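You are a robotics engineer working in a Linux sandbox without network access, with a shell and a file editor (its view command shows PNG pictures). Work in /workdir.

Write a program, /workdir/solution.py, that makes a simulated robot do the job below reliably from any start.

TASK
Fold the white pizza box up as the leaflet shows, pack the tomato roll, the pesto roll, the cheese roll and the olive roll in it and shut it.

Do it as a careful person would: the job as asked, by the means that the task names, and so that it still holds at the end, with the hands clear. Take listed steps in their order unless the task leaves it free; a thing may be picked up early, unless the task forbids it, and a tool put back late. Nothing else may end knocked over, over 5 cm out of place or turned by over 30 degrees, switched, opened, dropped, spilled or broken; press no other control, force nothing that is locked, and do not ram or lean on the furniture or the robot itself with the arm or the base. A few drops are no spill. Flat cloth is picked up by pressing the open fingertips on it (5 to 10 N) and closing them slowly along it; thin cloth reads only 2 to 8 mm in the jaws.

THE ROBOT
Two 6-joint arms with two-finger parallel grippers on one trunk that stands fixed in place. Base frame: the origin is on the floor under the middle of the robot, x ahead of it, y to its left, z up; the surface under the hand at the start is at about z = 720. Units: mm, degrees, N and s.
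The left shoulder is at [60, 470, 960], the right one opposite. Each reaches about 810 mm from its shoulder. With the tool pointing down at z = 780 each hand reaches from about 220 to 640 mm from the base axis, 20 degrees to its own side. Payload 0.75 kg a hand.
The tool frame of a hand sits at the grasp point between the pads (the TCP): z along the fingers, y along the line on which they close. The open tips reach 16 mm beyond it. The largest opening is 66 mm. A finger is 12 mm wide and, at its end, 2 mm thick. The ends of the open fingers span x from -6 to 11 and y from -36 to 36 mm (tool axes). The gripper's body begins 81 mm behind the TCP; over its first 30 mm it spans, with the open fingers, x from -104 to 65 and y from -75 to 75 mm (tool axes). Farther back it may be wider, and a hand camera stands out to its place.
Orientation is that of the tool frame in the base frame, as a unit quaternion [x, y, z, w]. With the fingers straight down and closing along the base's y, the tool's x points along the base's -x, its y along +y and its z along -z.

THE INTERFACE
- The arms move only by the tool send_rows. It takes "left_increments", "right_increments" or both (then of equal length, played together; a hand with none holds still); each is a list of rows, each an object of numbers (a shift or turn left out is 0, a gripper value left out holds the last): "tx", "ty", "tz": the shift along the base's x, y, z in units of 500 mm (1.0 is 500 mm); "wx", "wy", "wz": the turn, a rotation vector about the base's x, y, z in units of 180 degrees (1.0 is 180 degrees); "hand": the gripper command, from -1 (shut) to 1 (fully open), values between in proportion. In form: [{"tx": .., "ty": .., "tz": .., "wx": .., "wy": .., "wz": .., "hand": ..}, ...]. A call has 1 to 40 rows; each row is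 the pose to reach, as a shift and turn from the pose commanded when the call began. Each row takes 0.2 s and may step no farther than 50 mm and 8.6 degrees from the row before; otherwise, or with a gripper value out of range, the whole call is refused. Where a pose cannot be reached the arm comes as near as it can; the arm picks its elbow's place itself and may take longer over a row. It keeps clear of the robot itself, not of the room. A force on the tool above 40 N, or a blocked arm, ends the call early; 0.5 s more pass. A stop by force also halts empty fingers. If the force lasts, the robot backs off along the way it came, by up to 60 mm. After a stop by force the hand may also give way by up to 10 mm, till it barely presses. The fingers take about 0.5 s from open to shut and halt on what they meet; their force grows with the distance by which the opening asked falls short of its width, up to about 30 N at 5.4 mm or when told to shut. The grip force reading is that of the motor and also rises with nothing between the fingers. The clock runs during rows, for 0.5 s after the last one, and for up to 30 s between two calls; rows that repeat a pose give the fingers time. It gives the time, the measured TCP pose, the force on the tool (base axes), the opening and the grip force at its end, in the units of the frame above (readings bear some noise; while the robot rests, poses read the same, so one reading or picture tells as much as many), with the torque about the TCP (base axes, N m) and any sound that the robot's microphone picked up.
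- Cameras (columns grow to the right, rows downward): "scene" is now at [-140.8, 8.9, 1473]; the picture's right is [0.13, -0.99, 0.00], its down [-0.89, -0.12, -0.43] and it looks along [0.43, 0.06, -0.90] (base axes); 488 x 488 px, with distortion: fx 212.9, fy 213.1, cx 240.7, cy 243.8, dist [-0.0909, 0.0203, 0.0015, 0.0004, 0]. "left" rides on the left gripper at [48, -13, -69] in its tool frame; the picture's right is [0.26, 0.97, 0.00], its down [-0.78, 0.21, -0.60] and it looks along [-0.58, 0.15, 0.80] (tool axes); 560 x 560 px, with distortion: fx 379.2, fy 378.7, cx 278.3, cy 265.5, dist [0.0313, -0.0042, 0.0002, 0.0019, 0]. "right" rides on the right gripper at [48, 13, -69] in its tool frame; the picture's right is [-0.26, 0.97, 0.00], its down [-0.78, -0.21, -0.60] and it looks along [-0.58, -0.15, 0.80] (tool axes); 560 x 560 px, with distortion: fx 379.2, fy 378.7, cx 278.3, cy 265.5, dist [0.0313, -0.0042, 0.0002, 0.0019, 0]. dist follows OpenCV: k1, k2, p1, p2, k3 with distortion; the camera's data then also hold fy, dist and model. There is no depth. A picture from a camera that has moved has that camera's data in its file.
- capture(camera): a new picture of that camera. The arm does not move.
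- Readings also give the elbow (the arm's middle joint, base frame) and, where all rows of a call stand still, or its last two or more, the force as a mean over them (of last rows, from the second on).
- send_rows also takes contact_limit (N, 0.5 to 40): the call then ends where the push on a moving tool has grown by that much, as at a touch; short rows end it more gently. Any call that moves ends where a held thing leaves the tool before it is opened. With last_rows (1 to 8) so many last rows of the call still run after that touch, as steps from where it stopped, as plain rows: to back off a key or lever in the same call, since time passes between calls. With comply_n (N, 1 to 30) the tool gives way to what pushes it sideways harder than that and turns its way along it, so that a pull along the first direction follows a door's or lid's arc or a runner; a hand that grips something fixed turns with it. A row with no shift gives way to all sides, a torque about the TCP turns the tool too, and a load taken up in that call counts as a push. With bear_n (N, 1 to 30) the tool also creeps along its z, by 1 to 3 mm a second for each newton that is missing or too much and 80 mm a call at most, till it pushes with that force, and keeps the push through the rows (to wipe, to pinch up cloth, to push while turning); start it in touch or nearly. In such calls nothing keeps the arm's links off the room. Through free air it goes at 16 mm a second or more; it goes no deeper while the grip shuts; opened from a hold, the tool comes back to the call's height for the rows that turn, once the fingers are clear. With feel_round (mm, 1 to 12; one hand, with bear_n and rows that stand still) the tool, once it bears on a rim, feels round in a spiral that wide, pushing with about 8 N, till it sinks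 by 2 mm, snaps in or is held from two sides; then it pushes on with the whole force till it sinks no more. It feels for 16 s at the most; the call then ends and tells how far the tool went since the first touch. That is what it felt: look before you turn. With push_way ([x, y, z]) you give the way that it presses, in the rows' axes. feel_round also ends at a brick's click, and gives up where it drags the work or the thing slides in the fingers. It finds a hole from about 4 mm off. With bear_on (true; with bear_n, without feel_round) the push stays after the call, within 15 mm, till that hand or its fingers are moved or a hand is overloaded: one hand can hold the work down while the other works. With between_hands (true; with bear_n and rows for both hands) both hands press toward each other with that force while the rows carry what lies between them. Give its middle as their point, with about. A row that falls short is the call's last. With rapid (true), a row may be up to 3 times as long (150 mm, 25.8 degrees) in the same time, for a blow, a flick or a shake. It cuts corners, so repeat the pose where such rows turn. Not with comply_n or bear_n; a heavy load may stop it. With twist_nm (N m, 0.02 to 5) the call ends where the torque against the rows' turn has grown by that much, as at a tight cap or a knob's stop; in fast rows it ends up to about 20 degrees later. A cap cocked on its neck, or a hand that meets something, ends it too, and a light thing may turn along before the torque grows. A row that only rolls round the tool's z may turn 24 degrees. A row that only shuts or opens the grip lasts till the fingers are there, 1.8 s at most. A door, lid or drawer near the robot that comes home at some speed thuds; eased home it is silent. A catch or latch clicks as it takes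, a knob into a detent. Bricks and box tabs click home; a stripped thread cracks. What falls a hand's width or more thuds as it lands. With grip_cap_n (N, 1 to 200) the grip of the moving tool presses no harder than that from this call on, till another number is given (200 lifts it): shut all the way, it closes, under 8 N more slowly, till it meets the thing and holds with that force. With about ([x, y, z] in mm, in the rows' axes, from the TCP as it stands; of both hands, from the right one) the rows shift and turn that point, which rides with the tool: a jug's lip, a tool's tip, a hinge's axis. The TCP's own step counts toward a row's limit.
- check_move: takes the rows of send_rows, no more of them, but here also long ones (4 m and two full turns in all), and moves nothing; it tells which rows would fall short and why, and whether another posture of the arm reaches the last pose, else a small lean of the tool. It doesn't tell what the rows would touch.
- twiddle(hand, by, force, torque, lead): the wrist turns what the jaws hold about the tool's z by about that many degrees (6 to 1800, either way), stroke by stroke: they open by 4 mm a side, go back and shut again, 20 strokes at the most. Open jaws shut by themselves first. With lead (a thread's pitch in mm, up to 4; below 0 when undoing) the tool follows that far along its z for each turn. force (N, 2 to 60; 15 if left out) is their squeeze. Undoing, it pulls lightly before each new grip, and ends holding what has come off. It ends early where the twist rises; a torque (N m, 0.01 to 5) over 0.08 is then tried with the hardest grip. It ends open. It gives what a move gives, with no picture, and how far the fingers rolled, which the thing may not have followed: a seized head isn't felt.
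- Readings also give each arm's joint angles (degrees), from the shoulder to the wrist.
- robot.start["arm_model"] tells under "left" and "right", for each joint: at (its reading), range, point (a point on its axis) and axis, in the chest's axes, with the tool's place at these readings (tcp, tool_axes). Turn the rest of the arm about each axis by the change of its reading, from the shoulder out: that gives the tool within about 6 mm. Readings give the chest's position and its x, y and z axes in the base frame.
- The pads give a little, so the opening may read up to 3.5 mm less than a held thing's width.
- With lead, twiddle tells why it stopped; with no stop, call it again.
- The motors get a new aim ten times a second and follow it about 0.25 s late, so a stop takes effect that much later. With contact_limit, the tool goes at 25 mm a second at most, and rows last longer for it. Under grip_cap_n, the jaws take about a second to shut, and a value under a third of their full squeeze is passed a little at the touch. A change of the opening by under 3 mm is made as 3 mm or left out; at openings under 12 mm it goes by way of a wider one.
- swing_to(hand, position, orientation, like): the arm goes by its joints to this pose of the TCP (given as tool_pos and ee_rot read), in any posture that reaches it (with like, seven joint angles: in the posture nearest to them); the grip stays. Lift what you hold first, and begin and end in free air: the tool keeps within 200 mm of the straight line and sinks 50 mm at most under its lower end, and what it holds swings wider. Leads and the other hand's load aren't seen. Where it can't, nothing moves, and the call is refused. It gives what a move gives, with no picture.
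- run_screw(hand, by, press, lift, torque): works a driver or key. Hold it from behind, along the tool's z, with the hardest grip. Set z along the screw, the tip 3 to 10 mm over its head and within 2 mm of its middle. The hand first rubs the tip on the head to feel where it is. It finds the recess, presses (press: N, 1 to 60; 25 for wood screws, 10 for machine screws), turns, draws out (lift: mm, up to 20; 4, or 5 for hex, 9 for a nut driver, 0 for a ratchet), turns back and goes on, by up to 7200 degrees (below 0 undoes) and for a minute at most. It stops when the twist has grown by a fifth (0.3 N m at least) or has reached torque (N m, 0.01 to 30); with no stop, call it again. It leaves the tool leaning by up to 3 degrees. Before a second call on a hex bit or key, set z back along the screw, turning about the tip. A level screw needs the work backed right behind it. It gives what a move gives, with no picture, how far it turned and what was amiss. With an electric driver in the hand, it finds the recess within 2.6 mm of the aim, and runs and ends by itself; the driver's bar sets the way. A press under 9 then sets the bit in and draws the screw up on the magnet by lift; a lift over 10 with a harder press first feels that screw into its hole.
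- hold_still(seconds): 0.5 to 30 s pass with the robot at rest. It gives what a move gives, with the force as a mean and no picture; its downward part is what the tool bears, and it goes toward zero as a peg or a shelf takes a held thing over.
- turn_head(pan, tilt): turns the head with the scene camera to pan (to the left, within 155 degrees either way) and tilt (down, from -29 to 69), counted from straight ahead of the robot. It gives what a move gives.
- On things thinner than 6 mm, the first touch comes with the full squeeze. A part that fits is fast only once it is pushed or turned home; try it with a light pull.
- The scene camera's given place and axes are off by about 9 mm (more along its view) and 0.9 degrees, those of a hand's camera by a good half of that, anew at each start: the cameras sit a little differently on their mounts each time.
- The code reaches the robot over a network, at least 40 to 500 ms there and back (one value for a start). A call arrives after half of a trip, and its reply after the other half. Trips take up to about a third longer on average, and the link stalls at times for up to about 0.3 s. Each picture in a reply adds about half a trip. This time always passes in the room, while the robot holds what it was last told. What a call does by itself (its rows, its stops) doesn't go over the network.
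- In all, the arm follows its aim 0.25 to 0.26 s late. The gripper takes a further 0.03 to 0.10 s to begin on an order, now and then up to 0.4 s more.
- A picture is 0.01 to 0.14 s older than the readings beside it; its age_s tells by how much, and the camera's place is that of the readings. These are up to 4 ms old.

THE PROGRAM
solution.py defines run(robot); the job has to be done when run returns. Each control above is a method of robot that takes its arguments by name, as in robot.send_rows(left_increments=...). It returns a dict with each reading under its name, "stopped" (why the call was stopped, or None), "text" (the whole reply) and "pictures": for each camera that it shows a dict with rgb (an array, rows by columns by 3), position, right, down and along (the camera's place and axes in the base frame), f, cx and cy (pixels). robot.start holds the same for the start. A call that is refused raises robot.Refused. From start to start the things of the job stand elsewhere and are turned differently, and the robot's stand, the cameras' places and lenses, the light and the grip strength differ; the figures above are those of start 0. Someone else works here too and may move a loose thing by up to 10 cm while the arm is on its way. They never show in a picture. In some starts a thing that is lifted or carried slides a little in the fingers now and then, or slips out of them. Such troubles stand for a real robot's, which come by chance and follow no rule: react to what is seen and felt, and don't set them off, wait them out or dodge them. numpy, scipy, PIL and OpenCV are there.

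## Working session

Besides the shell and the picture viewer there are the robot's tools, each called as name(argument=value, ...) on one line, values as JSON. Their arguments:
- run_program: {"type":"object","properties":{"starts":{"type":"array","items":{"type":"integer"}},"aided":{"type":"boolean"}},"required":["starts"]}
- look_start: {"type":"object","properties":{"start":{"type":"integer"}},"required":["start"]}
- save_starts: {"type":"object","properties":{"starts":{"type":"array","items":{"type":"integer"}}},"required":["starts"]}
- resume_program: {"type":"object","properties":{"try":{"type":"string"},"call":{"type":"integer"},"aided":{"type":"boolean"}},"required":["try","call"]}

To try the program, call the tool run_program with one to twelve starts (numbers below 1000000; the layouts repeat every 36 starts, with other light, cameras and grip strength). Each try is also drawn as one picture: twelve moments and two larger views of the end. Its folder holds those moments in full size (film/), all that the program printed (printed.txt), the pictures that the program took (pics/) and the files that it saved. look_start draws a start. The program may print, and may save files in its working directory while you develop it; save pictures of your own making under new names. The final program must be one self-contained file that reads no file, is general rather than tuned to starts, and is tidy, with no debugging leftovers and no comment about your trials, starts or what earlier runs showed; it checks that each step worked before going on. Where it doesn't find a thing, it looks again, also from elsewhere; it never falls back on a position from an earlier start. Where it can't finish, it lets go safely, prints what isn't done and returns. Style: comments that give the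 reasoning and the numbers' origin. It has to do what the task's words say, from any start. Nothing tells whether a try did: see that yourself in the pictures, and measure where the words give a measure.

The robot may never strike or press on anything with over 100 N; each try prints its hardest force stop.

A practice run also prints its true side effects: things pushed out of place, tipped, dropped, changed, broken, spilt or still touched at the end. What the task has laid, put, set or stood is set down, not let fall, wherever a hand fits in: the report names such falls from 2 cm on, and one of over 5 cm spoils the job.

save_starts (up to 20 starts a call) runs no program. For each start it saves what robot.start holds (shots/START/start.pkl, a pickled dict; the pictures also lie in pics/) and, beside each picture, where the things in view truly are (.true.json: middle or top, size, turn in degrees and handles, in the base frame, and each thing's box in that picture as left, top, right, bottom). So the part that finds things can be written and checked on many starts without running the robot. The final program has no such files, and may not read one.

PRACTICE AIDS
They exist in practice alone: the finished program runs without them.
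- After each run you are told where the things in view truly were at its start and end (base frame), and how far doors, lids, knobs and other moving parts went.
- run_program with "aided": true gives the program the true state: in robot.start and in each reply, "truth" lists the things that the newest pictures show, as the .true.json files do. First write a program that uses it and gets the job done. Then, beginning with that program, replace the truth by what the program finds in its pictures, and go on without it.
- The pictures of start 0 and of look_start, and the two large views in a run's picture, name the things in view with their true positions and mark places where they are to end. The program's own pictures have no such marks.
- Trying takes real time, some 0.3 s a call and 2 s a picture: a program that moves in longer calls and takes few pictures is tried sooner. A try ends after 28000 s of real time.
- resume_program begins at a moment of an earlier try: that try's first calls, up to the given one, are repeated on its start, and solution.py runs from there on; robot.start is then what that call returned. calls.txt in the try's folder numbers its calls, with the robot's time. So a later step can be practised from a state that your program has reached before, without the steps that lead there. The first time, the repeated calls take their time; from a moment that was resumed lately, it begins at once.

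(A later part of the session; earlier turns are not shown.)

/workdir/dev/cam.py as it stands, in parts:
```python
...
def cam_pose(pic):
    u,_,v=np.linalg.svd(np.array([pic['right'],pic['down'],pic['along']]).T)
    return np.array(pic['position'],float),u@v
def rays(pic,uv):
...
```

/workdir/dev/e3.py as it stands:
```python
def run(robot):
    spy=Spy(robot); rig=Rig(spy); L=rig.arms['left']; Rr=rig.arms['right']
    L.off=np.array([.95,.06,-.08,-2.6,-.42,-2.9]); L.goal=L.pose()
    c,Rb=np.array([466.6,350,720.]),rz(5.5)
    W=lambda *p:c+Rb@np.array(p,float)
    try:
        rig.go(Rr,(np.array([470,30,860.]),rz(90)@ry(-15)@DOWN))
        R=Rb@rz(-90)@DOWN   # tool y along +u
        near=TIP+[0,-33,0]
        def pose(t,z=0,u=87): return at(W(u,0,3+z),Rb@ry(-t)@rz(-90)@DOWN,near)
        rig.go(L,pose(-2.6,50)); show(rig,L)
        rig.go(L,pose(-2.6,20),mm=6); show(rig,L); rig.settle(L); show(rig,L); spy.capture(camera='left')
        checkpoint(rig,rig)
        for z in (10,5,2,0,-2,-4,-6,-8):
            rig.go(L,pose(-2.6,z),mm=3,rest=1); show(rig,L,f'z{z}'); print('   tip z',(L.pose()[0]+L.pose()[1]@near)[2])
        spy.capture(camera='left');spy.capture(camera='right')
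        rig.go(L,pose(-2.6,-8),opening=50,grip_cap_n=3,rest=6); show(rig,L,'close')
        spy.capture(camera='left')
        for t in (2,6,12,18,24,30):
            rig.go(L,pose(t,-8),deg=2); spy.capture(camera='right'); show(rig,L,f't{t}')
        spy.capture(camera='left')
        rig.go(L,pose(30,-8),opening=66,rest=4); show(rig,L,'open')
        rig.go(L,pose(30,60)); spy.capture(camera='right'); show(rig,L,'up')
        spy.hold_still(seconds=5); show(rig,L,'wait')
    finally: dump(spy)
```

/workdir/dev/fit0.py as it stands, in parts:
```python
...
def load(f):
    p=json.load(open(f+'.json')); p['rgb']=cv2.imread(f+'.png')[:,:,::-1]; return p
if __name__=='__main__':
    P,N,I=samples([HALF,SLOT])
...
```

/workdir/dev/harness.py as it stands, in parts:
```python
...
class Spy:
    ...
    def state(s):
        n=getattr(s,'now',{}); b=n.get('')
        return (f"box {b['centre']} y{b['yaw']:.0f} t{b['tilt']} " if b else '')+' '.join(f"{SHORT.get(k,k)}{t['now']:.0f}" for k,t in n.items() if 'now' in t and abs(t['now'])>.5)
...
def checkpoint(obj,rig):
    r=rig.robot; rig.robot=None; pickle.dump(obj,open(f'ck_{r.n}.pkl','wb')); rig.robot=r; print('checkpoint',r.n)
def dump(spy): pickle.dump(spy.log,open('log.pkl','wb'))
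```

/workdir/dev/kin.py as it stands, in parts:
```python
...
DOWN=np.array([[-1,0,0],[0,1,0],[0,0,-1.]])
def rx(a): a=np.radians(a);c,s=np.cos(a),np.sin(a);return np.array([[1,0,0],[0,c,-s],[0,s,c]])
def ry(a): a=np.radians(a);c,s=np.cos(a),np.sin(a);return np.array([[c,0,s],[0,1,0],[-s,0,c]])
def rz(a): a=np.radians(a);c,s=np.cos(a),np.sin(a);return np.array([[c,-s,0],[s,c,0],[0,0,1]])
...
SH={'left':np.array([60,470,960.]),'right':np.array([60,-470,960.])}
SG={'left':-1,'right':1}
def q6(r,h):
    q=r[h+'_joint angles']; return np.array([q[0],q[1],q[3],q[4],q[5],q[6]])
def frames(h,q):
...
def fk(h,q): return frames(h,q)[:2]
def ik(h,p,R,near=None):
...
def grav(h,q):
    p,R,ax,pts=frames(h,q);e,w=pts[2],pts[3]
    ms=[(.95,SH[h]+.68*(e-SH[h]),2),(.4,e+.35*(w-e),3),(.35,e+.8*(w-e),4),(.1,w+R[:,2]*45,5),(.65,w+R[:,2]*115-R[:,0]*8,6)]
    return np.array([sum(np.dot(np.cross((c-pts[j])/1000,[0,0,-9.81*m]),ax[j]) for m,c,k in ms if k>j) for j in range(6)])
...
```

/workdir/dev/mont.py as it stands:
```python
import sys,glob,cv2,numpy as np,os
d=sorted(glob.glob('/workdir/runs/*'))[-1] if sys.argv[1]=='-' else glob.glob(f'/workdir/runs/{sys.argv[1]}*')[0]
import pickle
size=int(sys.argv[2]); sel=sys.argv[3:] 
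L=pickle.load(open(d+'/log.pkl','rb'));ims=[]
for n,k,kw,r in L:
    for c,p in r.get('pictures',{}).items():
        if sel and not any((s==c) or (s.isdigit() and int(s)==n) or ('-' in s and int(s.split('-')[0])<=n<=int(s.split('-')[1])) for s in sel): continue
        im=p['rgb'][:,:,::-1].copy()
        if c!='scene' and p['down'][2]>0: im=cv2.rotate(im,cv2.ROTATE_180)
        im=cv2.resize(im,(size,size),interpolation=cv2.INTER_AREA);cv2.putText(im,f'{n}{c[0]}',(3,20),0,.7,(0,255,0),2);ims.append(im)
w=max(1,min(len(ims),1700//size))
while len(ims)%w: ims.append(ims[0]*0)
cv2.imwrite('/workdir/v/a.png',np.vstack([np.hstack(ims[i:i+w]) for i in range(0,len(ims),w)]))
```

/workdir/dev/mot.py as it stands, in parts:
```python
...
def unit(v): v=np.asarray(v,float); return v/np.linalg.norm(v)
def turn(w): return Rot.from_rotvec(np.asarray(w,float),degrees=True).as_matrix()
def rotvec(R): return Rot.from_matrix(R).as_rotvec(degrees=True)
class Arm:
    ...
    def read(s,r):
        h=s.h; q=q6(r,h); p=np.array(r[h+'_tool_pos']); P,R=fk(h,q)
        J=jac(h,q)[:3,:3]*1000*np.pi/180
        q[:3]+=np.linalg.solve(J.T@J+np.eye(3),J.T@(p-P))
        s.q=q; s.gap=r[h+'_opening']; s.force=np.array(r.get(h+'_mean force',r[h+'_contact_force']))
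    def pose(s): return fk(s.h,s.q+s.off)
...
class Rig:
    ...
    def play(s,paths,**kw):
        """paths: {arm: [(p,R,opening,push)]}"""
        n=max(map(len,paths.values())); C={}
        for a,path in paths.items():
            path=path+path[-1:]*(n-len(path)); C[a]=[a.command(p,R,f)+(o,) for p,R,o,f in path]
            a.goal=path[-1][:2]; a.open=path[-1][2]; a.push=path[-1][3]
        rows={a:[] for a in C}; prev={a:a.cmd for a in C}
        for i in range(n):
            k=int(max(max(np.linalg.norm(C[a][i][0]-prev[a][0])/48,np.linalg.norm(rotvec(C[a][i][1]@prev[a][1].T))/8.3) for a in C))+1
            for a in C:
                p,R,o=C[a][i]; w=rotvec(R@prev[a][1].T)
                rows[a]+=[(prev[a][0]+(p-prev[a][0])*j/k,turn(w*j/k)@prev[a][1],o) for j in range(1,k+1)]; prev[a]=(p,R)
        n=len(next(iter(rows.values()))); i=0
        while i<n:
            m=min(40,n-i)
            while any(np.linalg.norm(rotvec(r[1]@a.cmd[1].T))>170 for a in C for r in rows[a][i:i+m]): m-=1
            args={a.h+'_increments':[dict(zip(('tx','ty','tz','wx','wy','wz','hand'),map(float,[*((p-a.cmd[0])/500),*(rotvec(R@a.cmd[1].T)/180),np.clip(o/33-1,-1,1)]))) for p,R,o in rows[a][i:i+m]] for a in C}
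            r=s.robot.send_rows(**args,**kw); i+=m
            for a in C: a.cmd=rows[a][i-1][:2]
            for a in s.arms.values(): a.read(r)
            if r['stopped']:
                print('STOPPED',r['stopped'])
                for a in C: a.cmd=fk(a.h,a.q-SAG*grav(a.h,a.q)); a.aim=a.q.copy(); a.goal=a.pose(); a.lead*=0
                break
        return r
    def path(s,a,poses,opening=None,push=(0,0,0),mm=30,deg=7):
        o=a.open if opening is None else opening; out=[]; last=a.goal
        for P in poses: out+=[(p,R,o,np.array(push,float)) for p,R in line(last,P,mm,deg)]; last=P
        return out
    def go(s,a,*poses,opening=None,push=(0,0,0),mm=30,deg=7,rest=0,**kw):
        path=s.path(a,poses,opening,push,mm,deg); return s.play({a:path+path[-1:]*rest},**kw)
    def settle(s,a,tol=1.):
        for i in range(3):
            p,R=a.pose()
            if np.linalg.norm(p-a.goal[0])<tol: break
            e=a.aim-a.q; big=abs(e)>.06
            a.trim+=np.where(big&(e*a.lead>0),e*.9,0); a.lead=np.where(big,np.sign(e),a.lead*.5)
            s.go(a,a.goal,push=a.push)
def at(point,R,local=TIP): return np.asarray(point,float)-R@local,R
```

```bash
cd /workdir; cat $(ls -d runs/*|tail -1)/printed.txt; python3 dev/mont.py - 420
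```

```text
Traceback (most recent call last):
  File "solution.py", line 149, in run
    rig.go(Rr,(np.array([470,30,860.]),rz(90)@ry(-15)@DOWN))
    ~~~~~~^^^^^^^^^^^^^^^^^^^^^^^^^^^^^^^^^^^^^^^^^^^^^^^^^^
  File "solution.py", line 104, in go
    path=s.path(a,poses,opening,push,mm,deg); return s.play({a:path+path[-1:]*rest},**kw)
                                                     ~~~~~~^^^^^^^^^^^^^^^^^^^^^^^^^^^^^^
  File "solution.py", line 78, in play
    path=path+path[-1:]*(n-len(path)); C[a]=[a.command(p,R,f)+(o,) for p,R,o,f in path]
                                             ~~~~~~~~~^^^^^^^
  File "solution.py", line 64, in command
    if q is None: raise RuntimeError(f'out of reach {s.h} {p}')
                  ^^^^^^^^^^^^^^^^^^^^^^^^^^^^^^^^^^^^^^^^^^^^^
RuntimeError: out of reach right [470.  30. 860.]Traceback (most recent call last):
  File "/workdir/dev/mont.py", line 14, in <module>
    cv2.imwrite('/workdir/v/a.png',np.vstack([np.hstack(ims[i:i+w]) for i in range(0,len(ims),w)]))
                                   ~~~~~~~~~^^^^^^^^^^^^^^^^^^^^^^^^^^^^^^^^^^^^^^^^^^^^^^^^^^^^^^
    return _nx.concatenate(arrs, 0, dtype=dtype, casting=casting)
           ~~~~~~~~~~~~~~~^^^^^^^^^^^^^^^^^^^^^^^^^^^^^^^^^^^^^^^
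ValueError: need at least one array to concatenate
```

View /workdir/v/a.png

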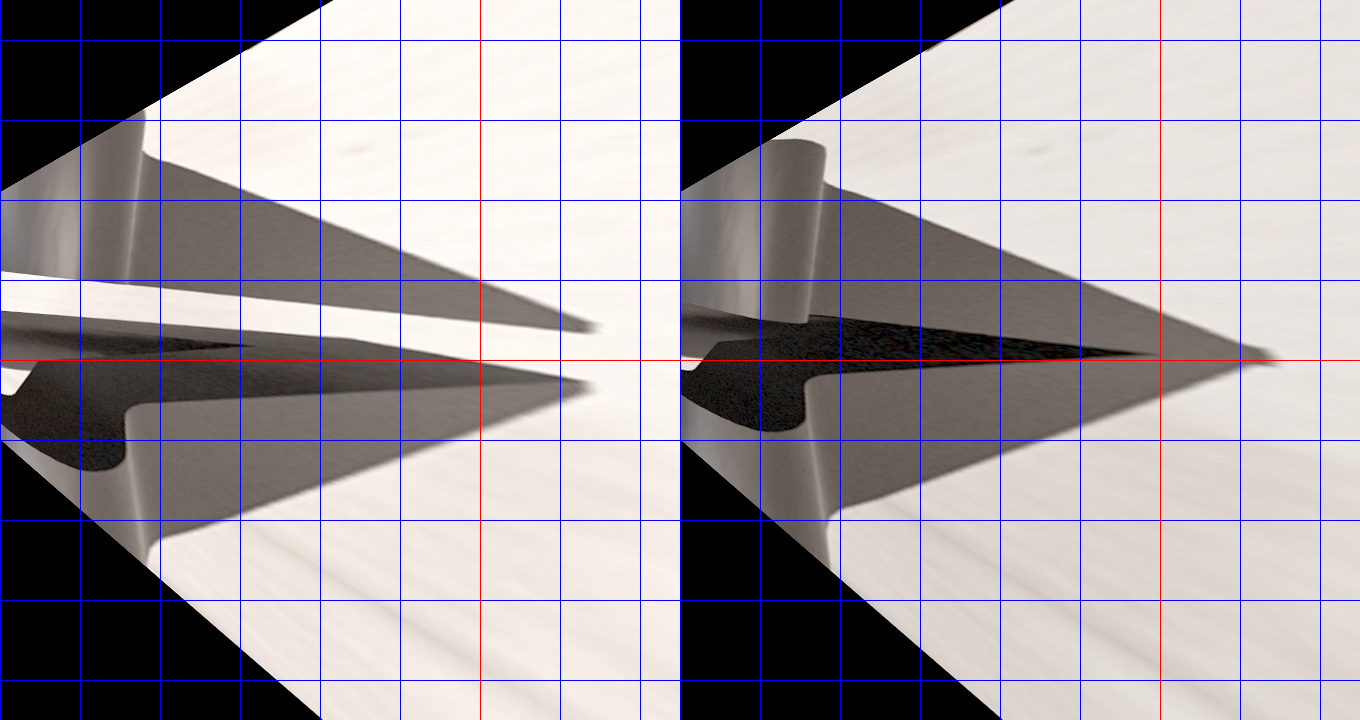

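```bash
cd /workdir; cat > dev/dry.py <<'E'
import sys,pickle,os,runpy,json,glob
sys.path.insert(0,'/workdir/dev')
from kin import *
LO=np.array([-175,-104,2,-175,-105,-175]);HI=np.array([175,70,178,175,126,175])
SAG=np.array([0,.187,.131,.93,.69,0])
class Mock:
    class Refused(Exception): pass
    def __init__(s,start):
        s.start=start; s.r=dict(start); s.q={h:q6(start,h) for h in SH}; s.cmd={h:fk(h,s.q[h]-SAG*grav(h,s.q[h])) for h in SH}; s.t=0; s.n=0
    def reply(s):
        s.n+=1; return dict(s.r,pictures={},stopped=None,text='',clock=s.t)
    def send_rows(s,**kw):
        for h in SH:
            rows=kw.get(h+'_increments')
            if not rows: continue
            assert len(rows)<=40; p0,R0=s.cmd[h]; warn=set()
            for r in rows:
                p=p0+500*np.array([r['tx'],r['ty'],r['tz']]); R=Rot.from_rotvec(180*np.array([r['wx'],r['wy'],r['wz']]),degrees=True).as_matrix()@R0
                assert np.linalg.norm(p-s.cmd[h][0])<=50 and Rot.from_matrix(R@s.cmd[h][1].T).magnitude()<np.radians(8.6)
                q=ik(h,p,R,s.q[h]); s.cmd[h]=(p,R)
                if q is None: warn.add('reach'); continue
                for j in np.where((q<LO+2)|(q>HI-2))[0]: warn.add(f'limit{j}')
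                if abs(q-s.q[h]).max()>25: warn.add('jump')
                if q[2]<25: warn.add('straight')
                s.q[h]=q
            if warn: print('   DRY WARN call',s.n+1,h,warn,s.q[h].round())
            q=s.q[h]+SAG*grav(h,s.q[h]); p,R=fk(h,q); n=len(rows)
            s.r.update({h+'_tool_pos':list(p),h+'_ee_rot':list(Rot.from_matrix(R).as_quat()),h+'_joint angles':list(np.insert(q,2,0)),h+'_opening':33*(rows[-1]['hand']+1)})
        s.t+=.2*n+.7; return s.reply()
    def capture(s,camera): return dict(s.reply(),pictures={camera:s.start['pictures'].get(camera) or next(iter(s.start['pictures'].values()))})
    def __getattr__(s,k): return lambda **kw:s.reply()
if __name__=='__main__':
    if len(sys.argv)>2:
        L=pickle.load(open(glob.glob(f'/workdir/runs/{sys.argv[1]}*')[0]+'/log.pkl','rb')); st={}
        for n,k,kw,r in L:
            if n<=int(sys.argv[2]): st.update(r)
        st['pictures']=pickle.load(open('/workdir/shots/0/start.pkl','rb'))['pictures']
    else:
        st=pickle.load(open(f'/workdir/shots/{sys.argv[1]}/start.pkl','rb'))
        st['truth']=[t for f in glob.glob(f'/workdir/shots/{sys.argv[1]}/pics/*.true.json') for t in json.load(open(f))['things']]
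    os.makedirs('/tmp/dry',exist_ok=True); os.chdir('/tmp/dry'); m=Mock(st)
    runpy.run_path('/workdir/solution.py')['run'](m); print('DRY OK',m.n,'calls',round(m.t),'s')
E
cat > dev/mk.sh <<'E'
#!/bin/bash
cd /workdir; f=$1; shift
cat dev/kin.py dev/mot.py dev/harness.py dev/$f.py > solution.py
python3 dev/dry.py "$@" 2>&1 | grep -E -A12 'Traceback' ; python3 dev/dry.py "$@" 2>&1 | grep DRY
E
chmod +x dev/mk.sh
sed -i 's/np.array(\[470,30,860.\]),rz(90)@ry(-15)@DOWN/np.array([490,60,850.]),rz(75)@ry(-35)@DOWN/' dev/e3.py
sed -i 's/^def checkpoint.*/def checkpoint(obj,rig):/; s/    r=rig.robot; rig.robot=None; pickle.dump.*/    r=rig.robot; pickle.dump(({h:a.__dict__ for h,a in rig.arms.items()},obj),open(f"ck_{r.n}.pkl","wb")); print("checkpoint",r.n)/' dev/harness.py
sed -i 's/checkpoint(rig,rig)/checkpoint(None,rig)/' dev/e3.py
cat >> dev/harness.py <<'E'
def restore(robot,run,n):
    import glob
    spy=Spy(robot,n); A,obj=pickle.load(open(glob.glob(f'/workdir/runs/{run}*')[0]+f'/ck_{n}.pkl','rb'))
    rig=Rig.__new__(Rig); rig.robot=spy; rig.arms={}
    for h in A: rig.arms[h]=Arm.__new__(Arm); rig.arms[h].__dict__=A[h]
    return spy,rig,obj
E
dev/mk.sh e3 0
```

```text
DRY OK 36 calls 33 s
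```

run_program(starts=[0], aided=true)

```text
start 0: the program ran to its end; ended at 43 s after 36 calls; force stops 0; side effects: none; picture: runs/007_start0/film.png
truly, at the start (base frame, mm): white pizza box middle [465.0, 350.0, 721.0], turned 6.0 degrees; tomato roll middle [543.0, -3.0, 742.0], turned -38.0 degrees; white pizza box inside top [465.0, 351.0, 723.0], turned 6.0 degrees; pesto roll middle [472.0, 52.0, 742.0], turned 42.0 degrees; cheese roll middle [484.0, -79.0, 742.0], turned 122.0 degrees; olive roll middle [413.0, -23.0, 742.0], turned -158.0 degrees; white pizza box back wall middle [453.0, 469.0, 721.0], turned to -0.0 degrees (shut 90.0, open 0.0); white pizza box left side middle [341.0, 337.0, 721.0], turned to 0.0 degrees (shut 90.0, open 0.0); white pizza box left back ear middle [329.0, 456.0, 721.0], turned to 0.0 degrees (shut 90.0, open 0.0); white pizza box front wall middle [477.0, 230.0, 721.0], turned to -0.0 degrees (shut 90.0, open 0.0); white pizza box right side middle [589.0, 362.0, 721.0], turned to 0.0 degrees (shut 90.0, open 0.0); white pizza box right back ear middle [577.0, 481.0, 721.0], turned to 0.0 degrees (shut 90.0, open 0.0); white pizza box wall top middle [480.0, 202.0, 721.0], turned to -0.0 degrees (shut 90.0, open 0.0); white pizza box left front ear middle [353.0, 218.0, 721.0], turned to -0.0 degrees (shut 90.0, open 0.0); white pizza box lid middle [442.0, 583.0, 721.0], turned to 0.0 degrees (shut 90.0, open 0.0); white pizza box inner wall middle [483.0, 173.0, 721.0], turned to -0.0 degrees (shut 90.0, open 0.0)
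truly, at the end (base frame, mm): white pizza box middle [468.0, 349.0, 722.0], turned 6.0 degrees; tomato roll middle [543.0, -3.0, 742.0], turned -38.0 degrees; white pizza box inside top [468.0, 351.0, 723.0], turned 6.0 degrees; pesto roll middle [472.0, 52.0, 742.0], turned 42.0 degrees; cheese roll middle [484.0, -79.0, 742.0], turned 122.0 degrees; olive roll middle [413.0, -23.0, 742.0], turned -158.0 degrees; white pizza box right side middle [592.0, 361.0, 722.0], turned to 0.0 degrees (shut 90.0, open 0.0); serving board middle [478.0, -13.0, 726.0], turned -38.0 degrees; white pizza box right front ear middle [604.0, 242.0, 722.0], turned to 0.0 degrees (shut 90.0, open 0.0); white pizza box right back ear middle [580.0, 480.0, 722.0], turned to 0.0 degrees (shut 90.0, open 0.0); white pizza box inner wall middle [486.0, 173.0, 722.0], turned to -0.0 degrees (shut 90.0, open 0.0); white pizza box front wall middle [480.0, 230.0, 722.0], turned to 0.0 degrees (shut 90.0, open 0.0); white pizza box back wall middle [456.0, 468.0, 722.0], turned to 0.0 degrees (shut 90.0, open 0.0); white pizza box wall top middle [483.0, 201.0, 722.0], turned to -0.0 degrees (shut 90.0, open 0.0); white pizza box left front ear middle [356.0, 217.0, 722.0], turned to 0.0 degrees (shut 90.0, open 0.0); white pizza box left side middle [344.0, 337.0, 722.0], turned to 0.0 degrees (shut 90.0, open 0.0)
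truly, parts that move: white pizza box back wall turns from 90 (shut) to 0 (open) degrees: -0 at the start, -0 to -0 on the way, 0 at the end; white pizza box left side turns from 90 (shut) to 0 (open) degrees: 0 at the start, 0 to 0 on the way, 0 at the end; white pizza box left back ear turns from 90 (shut) to 0 (open) degrees: 0 at the start, 0 to 0 on the way, 0 at the end; white pizza box front wall turns from 90 (shut) to 0 (open) degrees: -0 at the start, -0 to -0 on the way, 0 at the end; white pizza box right side turns from 90 (shut) to 0 (open) degrees: 0 at the start, 0 to 0 on the way, 0 at the end; white pizza box right back ear turns from 90 (shut) to 0 (open) degrees: 0 at the start, 0 to 0 on the way, 0 at the end; white pizza box wall top turns from 90 (shut) to 0 (open) degrees: -0 at the start, -0 to -0 on the way, -0 at the end; white pizza box left front ear turns from 90 (shut) to 0 (open) degrees: -0 at the start, -0 to -0 on the way, 0 at the end
2  err [-2.5  1.  -0.8] F [-22.3   3.3   3.2] gap 66.1 | box [465.0, 350.0, 721.0] y6 t0 
3  err [-2.4  1.6 -1.3] F [-8.4  2.1  4.8] gap 66.1 | box [465.0, 350.0, 721.0] y6 t0 
6  err [ 0.1 -1.6 -0.2] F [23.7 -5.9 -5.9] gap 66.1 | box [465.0, 350.0, 721.0] y6 t0 
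checkpoint 7
8 z10 err [-1.7 -0.8 -1.3] F [-22.    3.5   4.7] gap 66.1 | box [465.0, 350.0, 721.0] y6 t0 
   tip z 732.1339853055835
9 z5 err [-0.1 -0.9 -0.2] F [-21.3   3.6   5.8] gap 66.1 | box [465.0, 350.0, 721.0] y6 t0 
   tip z 728.0495084512804
10 z2 err [ 0.1 -0.8 -0.4] F [-22.1   4.9   5.8] gap 66.1 | box [465.0, 350.0, 721.0] y6 t0 
   tip z 724.8368649996512
11 z0 err [ 1.1 -1.2  1.2] F [-22.9   5.7   8. ] gap 65.8 | box [465.0, 350.0, 721.0] y6 t0 
   tip z 724.369847321896
12 z-2 err [ 1.5 -1.2  3.1] F [-18.5   3.6   9.7] gap 65.5 | box [465.0, 350.0, 721.0] y6 t0 
   tip z 724.2181443626725
13 z-4 err [ 2.4 -1.1  5. ] F [-12.5   2.5  11.5] gap 66.1 | box [465.0, 350.0, 721.0] y6 t0 
   tip z 723.9115801888582
14 z-6 err [ 2.8 -1.2  7. ] F [-6.7  0.1 13.9] gap 66.1 | box [466.0, 350.0, 721.0] y6 t0 
   tip z 723.8506866682181
15 z-8 err [ 3.1 -1.5  8.8] F [ 1.  -0.5 14.9] gap 66.1 | box [466.0, 350.0, 721.0] y6 t0 
   tip z 723.6521653718816
18 close err [ 3.  -1.6  8.9] F [-19.    3.2  14.9] gap 62.6 | box [467.0, 350.0, 721.0] y6 t0 
21 t2 err [ 3.4 -2.5  9.1] F [12.9 -1.9  1. ] gap 51.0 | box [472.0, 349.0, 722.0] y6 t0 
23 t6 err [ 3.6 -2.7  8.4] F [17.7 -3.   0.8] gap 51.0 | box [472.0, 349.0, 721.0] y6 t0 
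25 t12 err [ 3.9 -2.6  7.7] F [14.3 -3.1 -0.9] gap 51.0 | box [473.0, 349.0, 721.0] y6 t0 
27 t18 err [ 3.9 -2.8  7.4] F [16.2 -3.3 -2.9] gap 50.5 | box [473.0, 349.0, 721.0] y6 t0 
29 t24 err [ 4.3 -2.8  6.5] F [13.9 -3.9 -0.2] gap 50.8 | box [473.0, 349.0, 721.0] y6 t0 
31 t30 err [ 4.9 -2.3  5.9] F [10.6 -4.1 -2.1] gap 50.8 | box [473.0, 349.0, 721.0] y6 t0 
33 open err [ 6.8 -2.5 10.3] F [10.9 -2.8 -2.4] gap 65.5 | box [470.0, 349.0, 721.0] y6 t0 
35 up err [ 0.2 -0.3 -3.6] F [ 1.6  0.8 -8.6] gap 65.8 | box [468.0, 349.0, 722.0] y6 t0 
36 wait err [ 0.2 -0.3 -3.6] F [ 1.6  0.8 -8.6] gap 65.8 | box [468.0, 349.0, 722.0] y6 t0
```

```bash
cd /workdir; cat $(ls -d runs/*|tail -1)/printed.txt; python3 dev/mont.py - 420
```

```text
2  err [-2.5  1.  -0.8] F [-22.3   3.3   3.2] gap 66.1 | box [465.0, 350.0, 721.0] y6 t0 
3  err [-2.4  1.6 -1.3] F [-8.4  2.1  4.8] gap 66.1 | box [465.0, 350.0, 721.0] y6 t0 
6  err [ 0.1 -1.6 -0.2] F [23.7 -5.9 -5.9] gap 66.1 | box [465.0, 350.0, 721.0] y6 t0 
checkpoint 7
8 z10 err [-1.7 -0.8 -1.3] F [-22.    3.5   4.7] gap 66.1 | box [465.0, 350.0, 721.0] y6 t0 
   tip z 732.1339853055835
9 z5 err [-0.1 -0.9 -0.2] F [-21.3   3.6   5.8] gap 66.1 | box [465.0, 350.0, 721.0] y6 t0 
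   tip z 728.0495084512804
10 z2 err [ 0.1 -0.8 -0.4] F [-22.1   4.9   5.8] gap 66.1 | box [465.0, 350.0, 721.0] y6 t0 
   tip z 724.8368649996512
11 z0 err [ 1.1 -1.2  1.2] F [-22.9   5.7   8. ] gap 65.8 | box [465.0, 350.0, 721.0] y6 t0 
   tip z 724.369847321896
12 z-2 err [ 1.5 -1.2  3.1] F [-18.5   3.6   9.7] gap 65.5 | box [465.0, 350.0, 721.0] y6 t0 
   tip z 724.2181443626725
13 z-4 err [ 2.4 -1.1  5. ] F [-12.5   2.5  11.5] gap 66.1 | box [465.0, 350.0, 721.0] y6 t0 
   tip z 723.9115801888582
14 z-6 err [ 2.8 -1.2  7. ] F [-6.7  0.1 13.9] gap 66.1 | box [466.0, 350.0, 721.0] y6 t0 
   tip z 723.8506866682181
15 z-8 err [ 3.1 -1.5  8.8] F [ 1.  -0.5 14.9] gap 66.1 | box [466.0, 350.0, 721.0] y6 t0 
   tip z 723.6521653718816
18 close err [ 3.  -1.6  8.9] F [-19.    3.2  14.9] gap 62.6 | box [467.0, 350.0, 721.0] y6 t0 
21 t2 err [ 3.4 -2.5  9.1] F [12.9 -1.9  1. ] gap 51.0 | box [472.0, 349.0, 722.0] y6 t0 
23 t6 err [ 3.6 -2.7  8.4] F [17.7 -3.   0.8] gap 51.0 | box [472.0, 349.0, 721.0] y6 t0 
25 t12 err [ 3.9 -2.6  7.7] F [14.3 -3.1 -0.9] gap 51.0 | box [473.0, 349.0, 721.0] y6 t0 
27 t18 err [ 3.9 -2.8  7.4] F [16.2 -3.3 -2.9] gap 50.5 | box [473.0, 349.0, 721.0] y6 t0 
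29 t24 err [ 4.3 -2.8  6.5] F [13.9 -3.9 -0.2] gap 50.8 | box [473.0, 349.0, 721.0] y6 t0 
31 t30 err [ 4.9 -2.3  5.9] F [10.6 -4.1 -2.1] gap 50.8 | box [473.0, 349.0, 721.0] y6 t0 
33 open err [ 6.8 -2.5 10.3] F [10.9 -2.8 -2.4] gap 65.5 | box [470.0, 349.0, 721.0] y6 t0 
35 up err [ 0.2 -0.3 -3.6] F [ 1.6  0.8 -8.6] gap 65.8 | box [468.0, 349.0, 722.0] y6 t0 
36 wait err [ 0.2 -0.3 -3.6] F [ 1.6  0.8 -8.6] gap 65.8 | box [468.0, 349.0, 722.0] y6 t0 
```

View /workdir/v/a.png

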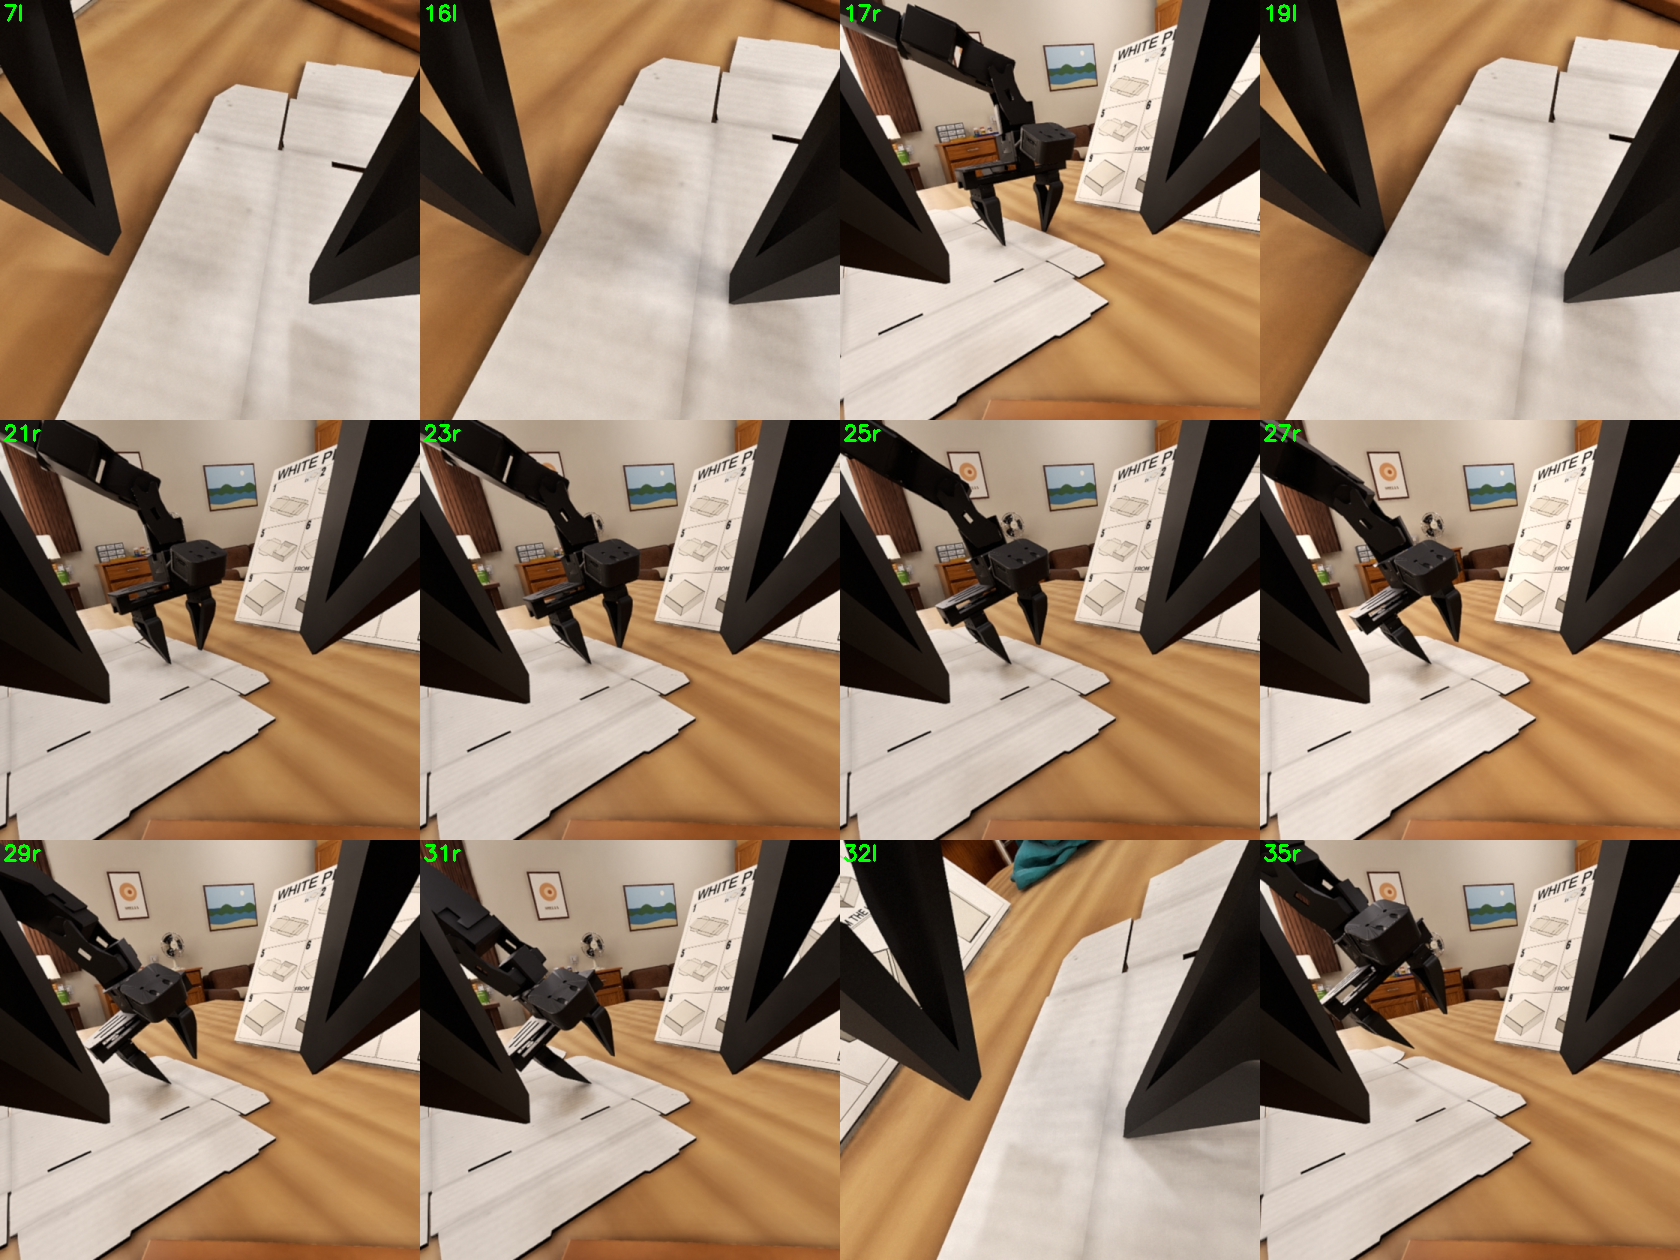

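```bash
cd /workdir; cat > dev/vis.py <<'E'
import cv2
from scipy.optimize import least_squares
from scipy.ndimage import map_coordinates
TABLE=720.; CARD=3.
HALF=[(0,-201.5),(37.5,-201.5),(37.5,-204.8),(72.5,-204.8),(72.5,-201.5),(95.5,-201.5),(95.5,-145),(100,-145),(100,-94),(102.2,-91),(102.2,-150.7),(140,-150.7),(148.2,-129),(148.2,-91),(150.2,-91),(150.2,91),(148.2,91),(148.2,129),(139.5,149),(102,149),(102,91),(99,94),(99,145),(94.3,145),(94.3,149.5),(105,152.5),(120,166.5),(137,194),(137,298),(94.3,315),(94.3,323),(88,323),(79,364.5),(0,364.5)]
SLOT=[(37,-85.4),(73,-85.4),(73,-89.9),(37,-89.9),(37,-85.4)]
def project(pic,P,cam):
    X=(np.asarray(P,float)-cam[0])@cam[1]
    z=np.where(X[...,2]>5,X[...,2],np.nan); x,y=X[...,0]/z,X[...,1]/z
    k1,k2,p1,p2,_=pic['dist']; r=x*x+y*y; r=np.where(r<2.6,r,np.nan); d=1+k1*r+k2*r*r
    return np.stack([pic['f']*(x*d+2*p1*x*y+p2*(r+2*x*x))+pic['cx'],pic['fy']*(y*d+p1*(r+2*y*y)+2*p2*x*y)+pic['cy']],-1)
def given_camera(pic):
    u,_,v=np.linalg.svd(np.array([pic['right'],pic['down'],pic['along']]).T)
    return np.array(pic['position'],float),u@v
def hand_camera(pic,h,q,off,mount):
    c,M=given_camera(pic); p0,R0=fk(h,q); p1,R1=fk(h,q+off)
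    return p1+R1@(R0.T@(c-p0)+mount[:3]),R1@turn(mount[3:])@R0.T@M
def place(pose,P): return np.asarray(P,float)@rz(pose[2]).T+[pose[0],pose[1],TABLE]
def outline_points(step=5):
    P=[];N=[]
    for poly in (HALF,SLOT):
        for a,b in zip(np.array(poly[:-1],float),np.array(poly[1:],float)):
            L=np.linalg.norm(b-a)
            if L<8: continue
            for t in np.linspace(3/L,1-3/L,max(2,int(L/step))):
                for s in (1,-1): P.append([s*(a+(b-a)*t)[0],(a+(b-a)*t)[1],CARD]); N.append([s*(b[1]-a[1])/L,(a[0]-b[0])/L,0])
    return np.array(P),np.array(N)
def robot_mask(pic):
    rgb=cv2.GaussianBlur(pic['rgb'],(0,0),1); top=np.percentile(rgb[...,2],90)
    dark=(rgb.max(2)<.42*top).astype(np.uint8)
    return cv2.dilate(cv2.morphologyEx(dark,cv2.MORPH_OPEN,np.ones((13,13))),np.ones((11,11)))
def top_view(pic,cam,img,x0,y0,nx,ny,step,z):
    x,y=np.meshgrid(x0+step*np.arange(nx),y0+step*np.arange(ny),indexing='ij')
    m=np.nan_to_num(project(pic,np.stack([x,y,0*x+z],-1),cam),nan=-9).astype(np.float32)
    ok=(m>=0).all(2)&(m<img.shape[0]-1).all(2)
    return cv2.remap(img,m[...,0],m[...,1],cv2.INTER_LINEAR),ok
def match_blank(pic,cam,near,span,yaws,step=4.):
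    """Best (x,y,yaw) of the flat outline by edge strength in a top view."""
    half=400; n=int(2*(half+span)/step)+1; x0,y0=near[0]-half-span,near[1]-half-span
    rgb=pic['rgb'].astype(np.float32); white=np.clip(rgb[...,2]/np.percentile(rgb[...,2],97),0,1)
    img,ok=top_view(pic,cam,np.dstack([white,robot_mask(pic).astype(np.float32)]),x0,y0,n,n,step,TABLE+CARD)
    ok=cv2.erode((ok&(img[...,1]<.5)).astype(np.uint8),np.ones((3,3)))
    g=[cv2.GaussianBlur(np.clip(np.gradient(img[...,0],axis=k),-.12,.12)*ok,(0,0),1.3) for k in (0,1)]
    P,N=outline_points(step); m=int(2*half/step)+1; best=(-1,None)
    for yaw in yaws:
        i=np.round((P@rz(yaw).T+half)[:,:2]/step).astype(int); Nw=N@rz(yaw).T; score=0
        for k in (0,1):
            t=np.zeros((m,m),np.float32); np.add.at(t,(i[:,0],i[:,1]),-Nw[:,k]); score=score+cv2.matchTemplate(g[k].astype(np.float32),t,cv2.TM_CCORR)
        a,b=np.unravel_index(score.argmax(),score.shape)
        if score[a,b]>best[0]: best=(score[a,b],np.array([x0+half+a*step,y0+half+b*step,yaw]))
    return best[1],best[0]
def seek_edges(pic,cam,P,N,reach):
    if 'blue' not in pic: pic['blue']=cv2.GaussianBlur(pic['rgb'][...,2].astype(np.float32),(0,0),.8); pic['mask']=robot_mask(pic)
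    a=project(pic,P,cam); n=project(pic,P+N*.5,cam)-a; t=project(pic,P+np.cross(N,[0,0,.5]),cam)-a
    t/=np.linalg.norm(t,axis=1)[:,None]; n-=t*(n*t).sum(1)[:,None]; n/=np.linalg.norm(n,axis=1)[:,None]
    idx=np.where(np.isfinite(a+n).all(1)&(a>3).all(1)&(a<pic['blue'].shape[0]-4).all(1))[0]; s=np.arange(-reach-1,reach+1.1,.5)
    S=a[idx,None]+n[idx,None]*s[:,None]; S=[S[...,1],S[...,0]]
    v=map_coordinates(pic['blue'],S,order=1,mode='nearest'); hid=map_coordinates(pic['mask'],S,order=0,cval=1)
    g=(v[:,:-2]-v[:,2:])*(hid[:,1:-1]==0); k=(g*np.exp(-.5*(s[1:-1]/reach)**2))[:,1:-1].argmax(1)+1; r=np.arange(len(k))
    off=s[1:-1][k]+.5*np.clip(.5*(g[r,k-1]-g[r,k+1])/np.minimum(g[r,k-1]-2*g[r,k]+g[r,k+1],-1e-3),-1,1)
    good=g[r,k]>12; idx=idx[good]
    return idx,a[idx]+n[idx]*off[good,None],n[idx]
def fit_view(pic,cam,pose):
    """The camera pose at which the flat outline fits; returns the matched edge points."""
    P,N=outline_points(); Pw,Nw=place(pose,P),N@rz(pose[2]).T
    for reach in (24,14,8,5,3):
        idx,T,n=seek_edges(pic,cam,Pw,Nw,reach)
        if len(idx)<40: return None
        moved=lambda x:(cam[0]+x[:3],turn(x[3:]/5)@cam[1])
        o=least_squares(lambda x:np.r_[np.nan_to_num(((project(pic,Pw[idx],moved(x))-T)*n).sum(1)),x*.005*reach],np.zeros(6),loss='cauchy',f_scale=max(reach/6,.5),max_nfev=15)
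        cam=moved(o.x)
    good=abs(o.fun[:-6])<1.5
    return (P[idx][good],T[good],n[good]) if good.sum()>60 else None
PRIOR=np.array([1,1,1,3,3,3,3,3,3,.5,.5,.5])
def solve_arms(views,errors,pose):
    hands=sorted({v[0] for v in views})
    def res(x):
        out=[x[3:]/np.tile(PRIOR,len(hands)),(x[:3]-pose)/[50,50,10]]
        for h,q,pic,(P,T,n) in views:
            e=x[3+12*hands.index(h):][:12]
            out.append(.5*np.nan_to_num(((project(pic,place(x[:3],P),hand_camera(pic,h,q,e[:6],e[6:]))-T)*n).sum(1)))
        return np.concatenate(out)
    x=np.concatenate([pose]+[errors[h] for h in hands])
    x=least_squares(res,x,max_nfev=12).x
    return {**errors,**{h:x[3+12*i:][:12] for i,h in enumerate(hands)}},x[:3],2*np.median(abs(res(x)))
CAM_AT={'left':np.array([48,-13,-69.]),'right':np.array([48,13,-69.])}
CAM_ALONG={'left':np.array([-.58,.15,.8]),'right':np.array([-.58,-.15,.8])}
def view_pose(h,target,R,dist): return np.asarray(target)-R@(CAM_AT[h]+unit(CAM_ALONG[h])*dist),R
def calibrate(rig,pose):
    errors={h:np.zeros(12) for h in SH}; views=[]
    for h,a in rig.arms.items():
        head=np.degrees(np.arctan2(pose[1]-SH[h][1],pose[0]-SH[h][0]))
        for k,(dyaw,pitch,roll,v,dist) in enumerate([(0,15,0,0,330),(55,10,10,-60,270),(0,-12,0,0,330),(-55,10,-10,-60,270),(-20,35,0,-100,230),(90,25,0,60,260),(-90,25,0,-60,260)]):
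            R=rz(head+dyaw)@ry(pitch)@rx(roll)@DOWN; p,R=view_pose(h,place(pose,[0,v,0]),R,dist)
            q=None
            for _ in range(60):
                q=ik(h,p,R)
                if q is not None and q[2]>35: break
                p=p-10*unit(np.r_[p[:2]-SH[h][:2],0])
            rig.go(a,(p,R),opening=66,rest=1)
            pic=rig.robot.capture(camera=h)['pictures'][h]; e=errors[h]
            cam=hand_camera(pic,h,a.q,e[:6],e[6:])
            seen,score=match_blank(pic,cam,pose,60,pose[2]+np.arange(-10,11,2))
            m=fit_view(pic,cam,seen)
            if m is not None:
                views.append((h,a.q.copy(),pic,m)); errors,pose,fit=solve_arms(views,errors,pose)
                print(h,k,len(m[0]),round(fit,2),seen,pose,errors[h].round(2).tolist())
        a.off=errors[h][:6]; a.mount=errors[h][6:]; a.goal=fk(h,a.aim+a.off)
        rig.go(a,(SH[h]+rz(SG[h]*10)@[330,0,-30],rz(SG[h]*10)@DOWN))
    for h,a in rig.arms.items(): a.off=errors[h][:6]; a.mount=errors[h][6:]; a.goal=fk(h,a.aim+a.off)
    return pose
E
sed -i 's/^TIP=.*/TIP=np.array([4.3,0,16.])/' dev/mot.py
sed -i 's#dev/mot.py dev/harness.py#dev/mot.py dev/vis.py dev/harness.py#' dev/mk.sh
cat > dev/e4.py <<'E'
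def run(robot):
    spy=Spy(robot); rig=Rig(spy)
    try:
        t=spy.T['']; pose=np.array([t['centre'][0],t['centre'][1],t['yaw']])
        rig.go(rig.arms['right'],(np.array([380,-420,960.]),DOWN))
        pose=calibrate(rig,pose); print(pose,spy.state())
        checkpoint(pose,rig)
    finally: dump(spy)
E
dev/mk.sh e4 35
```

```text
Traceback (most recent call last):
  File "/workdir/dev/dry.py", line 42, in <module>
    runpy.run_path('/workdir/solution.py')['run'](m); print('DRY OK',m.n,'calls',round(m.t),'s')
    ~~~~~~~~~~~~~~~~~~~~~~~~~~~~~~~~~~~~~~~~~~~~~^^^
  File "/workdir/solution.py", line 265, in run
    pose=calibrate(rig,pose); print(pose,spy.state())
  File "/workdir/solution.py", line 212, in calibrate
    rig.go(a,(p,R),opening=66,rest=1)
    ~~~~~~^^^^^^^^^^^^^^^^^^^^^^^^^^^
  File "/workdir/solution.py", line 104, in go
    path=s.path(a,poses,opening,push,mm,deg); return s.play({a:path+path[-1:]*rest},**kw)
                                                     ~~~~~~^^^^^^^^^^^^^^^^^^^^^^^^^^^^^^
  File "/workdir/solution.py", line 78, in play
   DRY WARN call 14 left {'limit5'} [ 55.  39.  65. -26.  74. 273.]
```

```bash
cd /workdir; python3 - <<'E'
s=open('dev/mot.py').read()
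s=s.replace("    def settle(s","""    def route(s,a,pose,opening=None):
        q0=a.aim+a.off; q1=ik(a.h,*pose)
        if q1 is None: raise RuntimeError(f'out of reach {a.h} {pose[0]}')
        T=[fk(a.h,q0+(q1-q0)*t) for t in np.linspace(0,1,21)]
        cost=np.r_[0,np.cumsum([max(np.linalg.norm(b[0]-c[0])/38,np.linalg.norm(rotvec(b[1]@c[1].T))/7.5,1e-6) for b,c in zip(T[:-1],T[1:])])]
        t=np.interp(np.linspace(0,cost[-1],int(cost[-1])+2)[1:],cost,np.linspace(0,1,21))
        return [fk(a.h,q0+(q1-q0)*k)+(a.open if opening is None else opening,np.zeros(3)) for k in t]
    def travel(s,a,pose,opening=None,rest=0):
        path=s.route(a,pose,opening); return s.play({a:path+path[-1:]*rest})
    def settle(s""")
open('dev/mot.py','w').write(s)
s=open('dev/vis.py').read()
s=s.replace("rig.go(a,(p,R),opening=66,rest=1)","rig.travel(a,(p,R),opening=66,rest=1)").replace("rig.go(a,(SH","rig.travel(a,(SH")
s=s.replace("[(0,15,0,0,330),(55,10,10,-60,270),(0,-12,0,0,330),(-55,10,-10,-60,270),(-20,35,0,-100,230),(90,25,0,60,260),(-90,25,0,-60,260)]","[(0,15,0,0,330),(55,10,10,-60,270),(90,25,0,60,260),(0,-12,0,0,330),(-20,35,0,-100,230),(-55,10,-10,-60,270),(-90,25,0,-60,260)]")
open('dev/vis.py','w').write(s)
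s=open('dev/mk.sh').read()
s=s[:s.index('python3')]+'python3 dev/dry.py "$@" > /tmp/dry.txt 2>&1; grep -q Traceback /tmp/dry.txt && tail -8 /tmp/dry.txt; grep -E "DRY (WARN|OK)" /tmp/dry.txt | grep -v runpy\n'
open('dev/mk.sh','w').write(s)
E
dev/mk.sh e4 35
```

```text
DRY OK 31 calls 45 s
```

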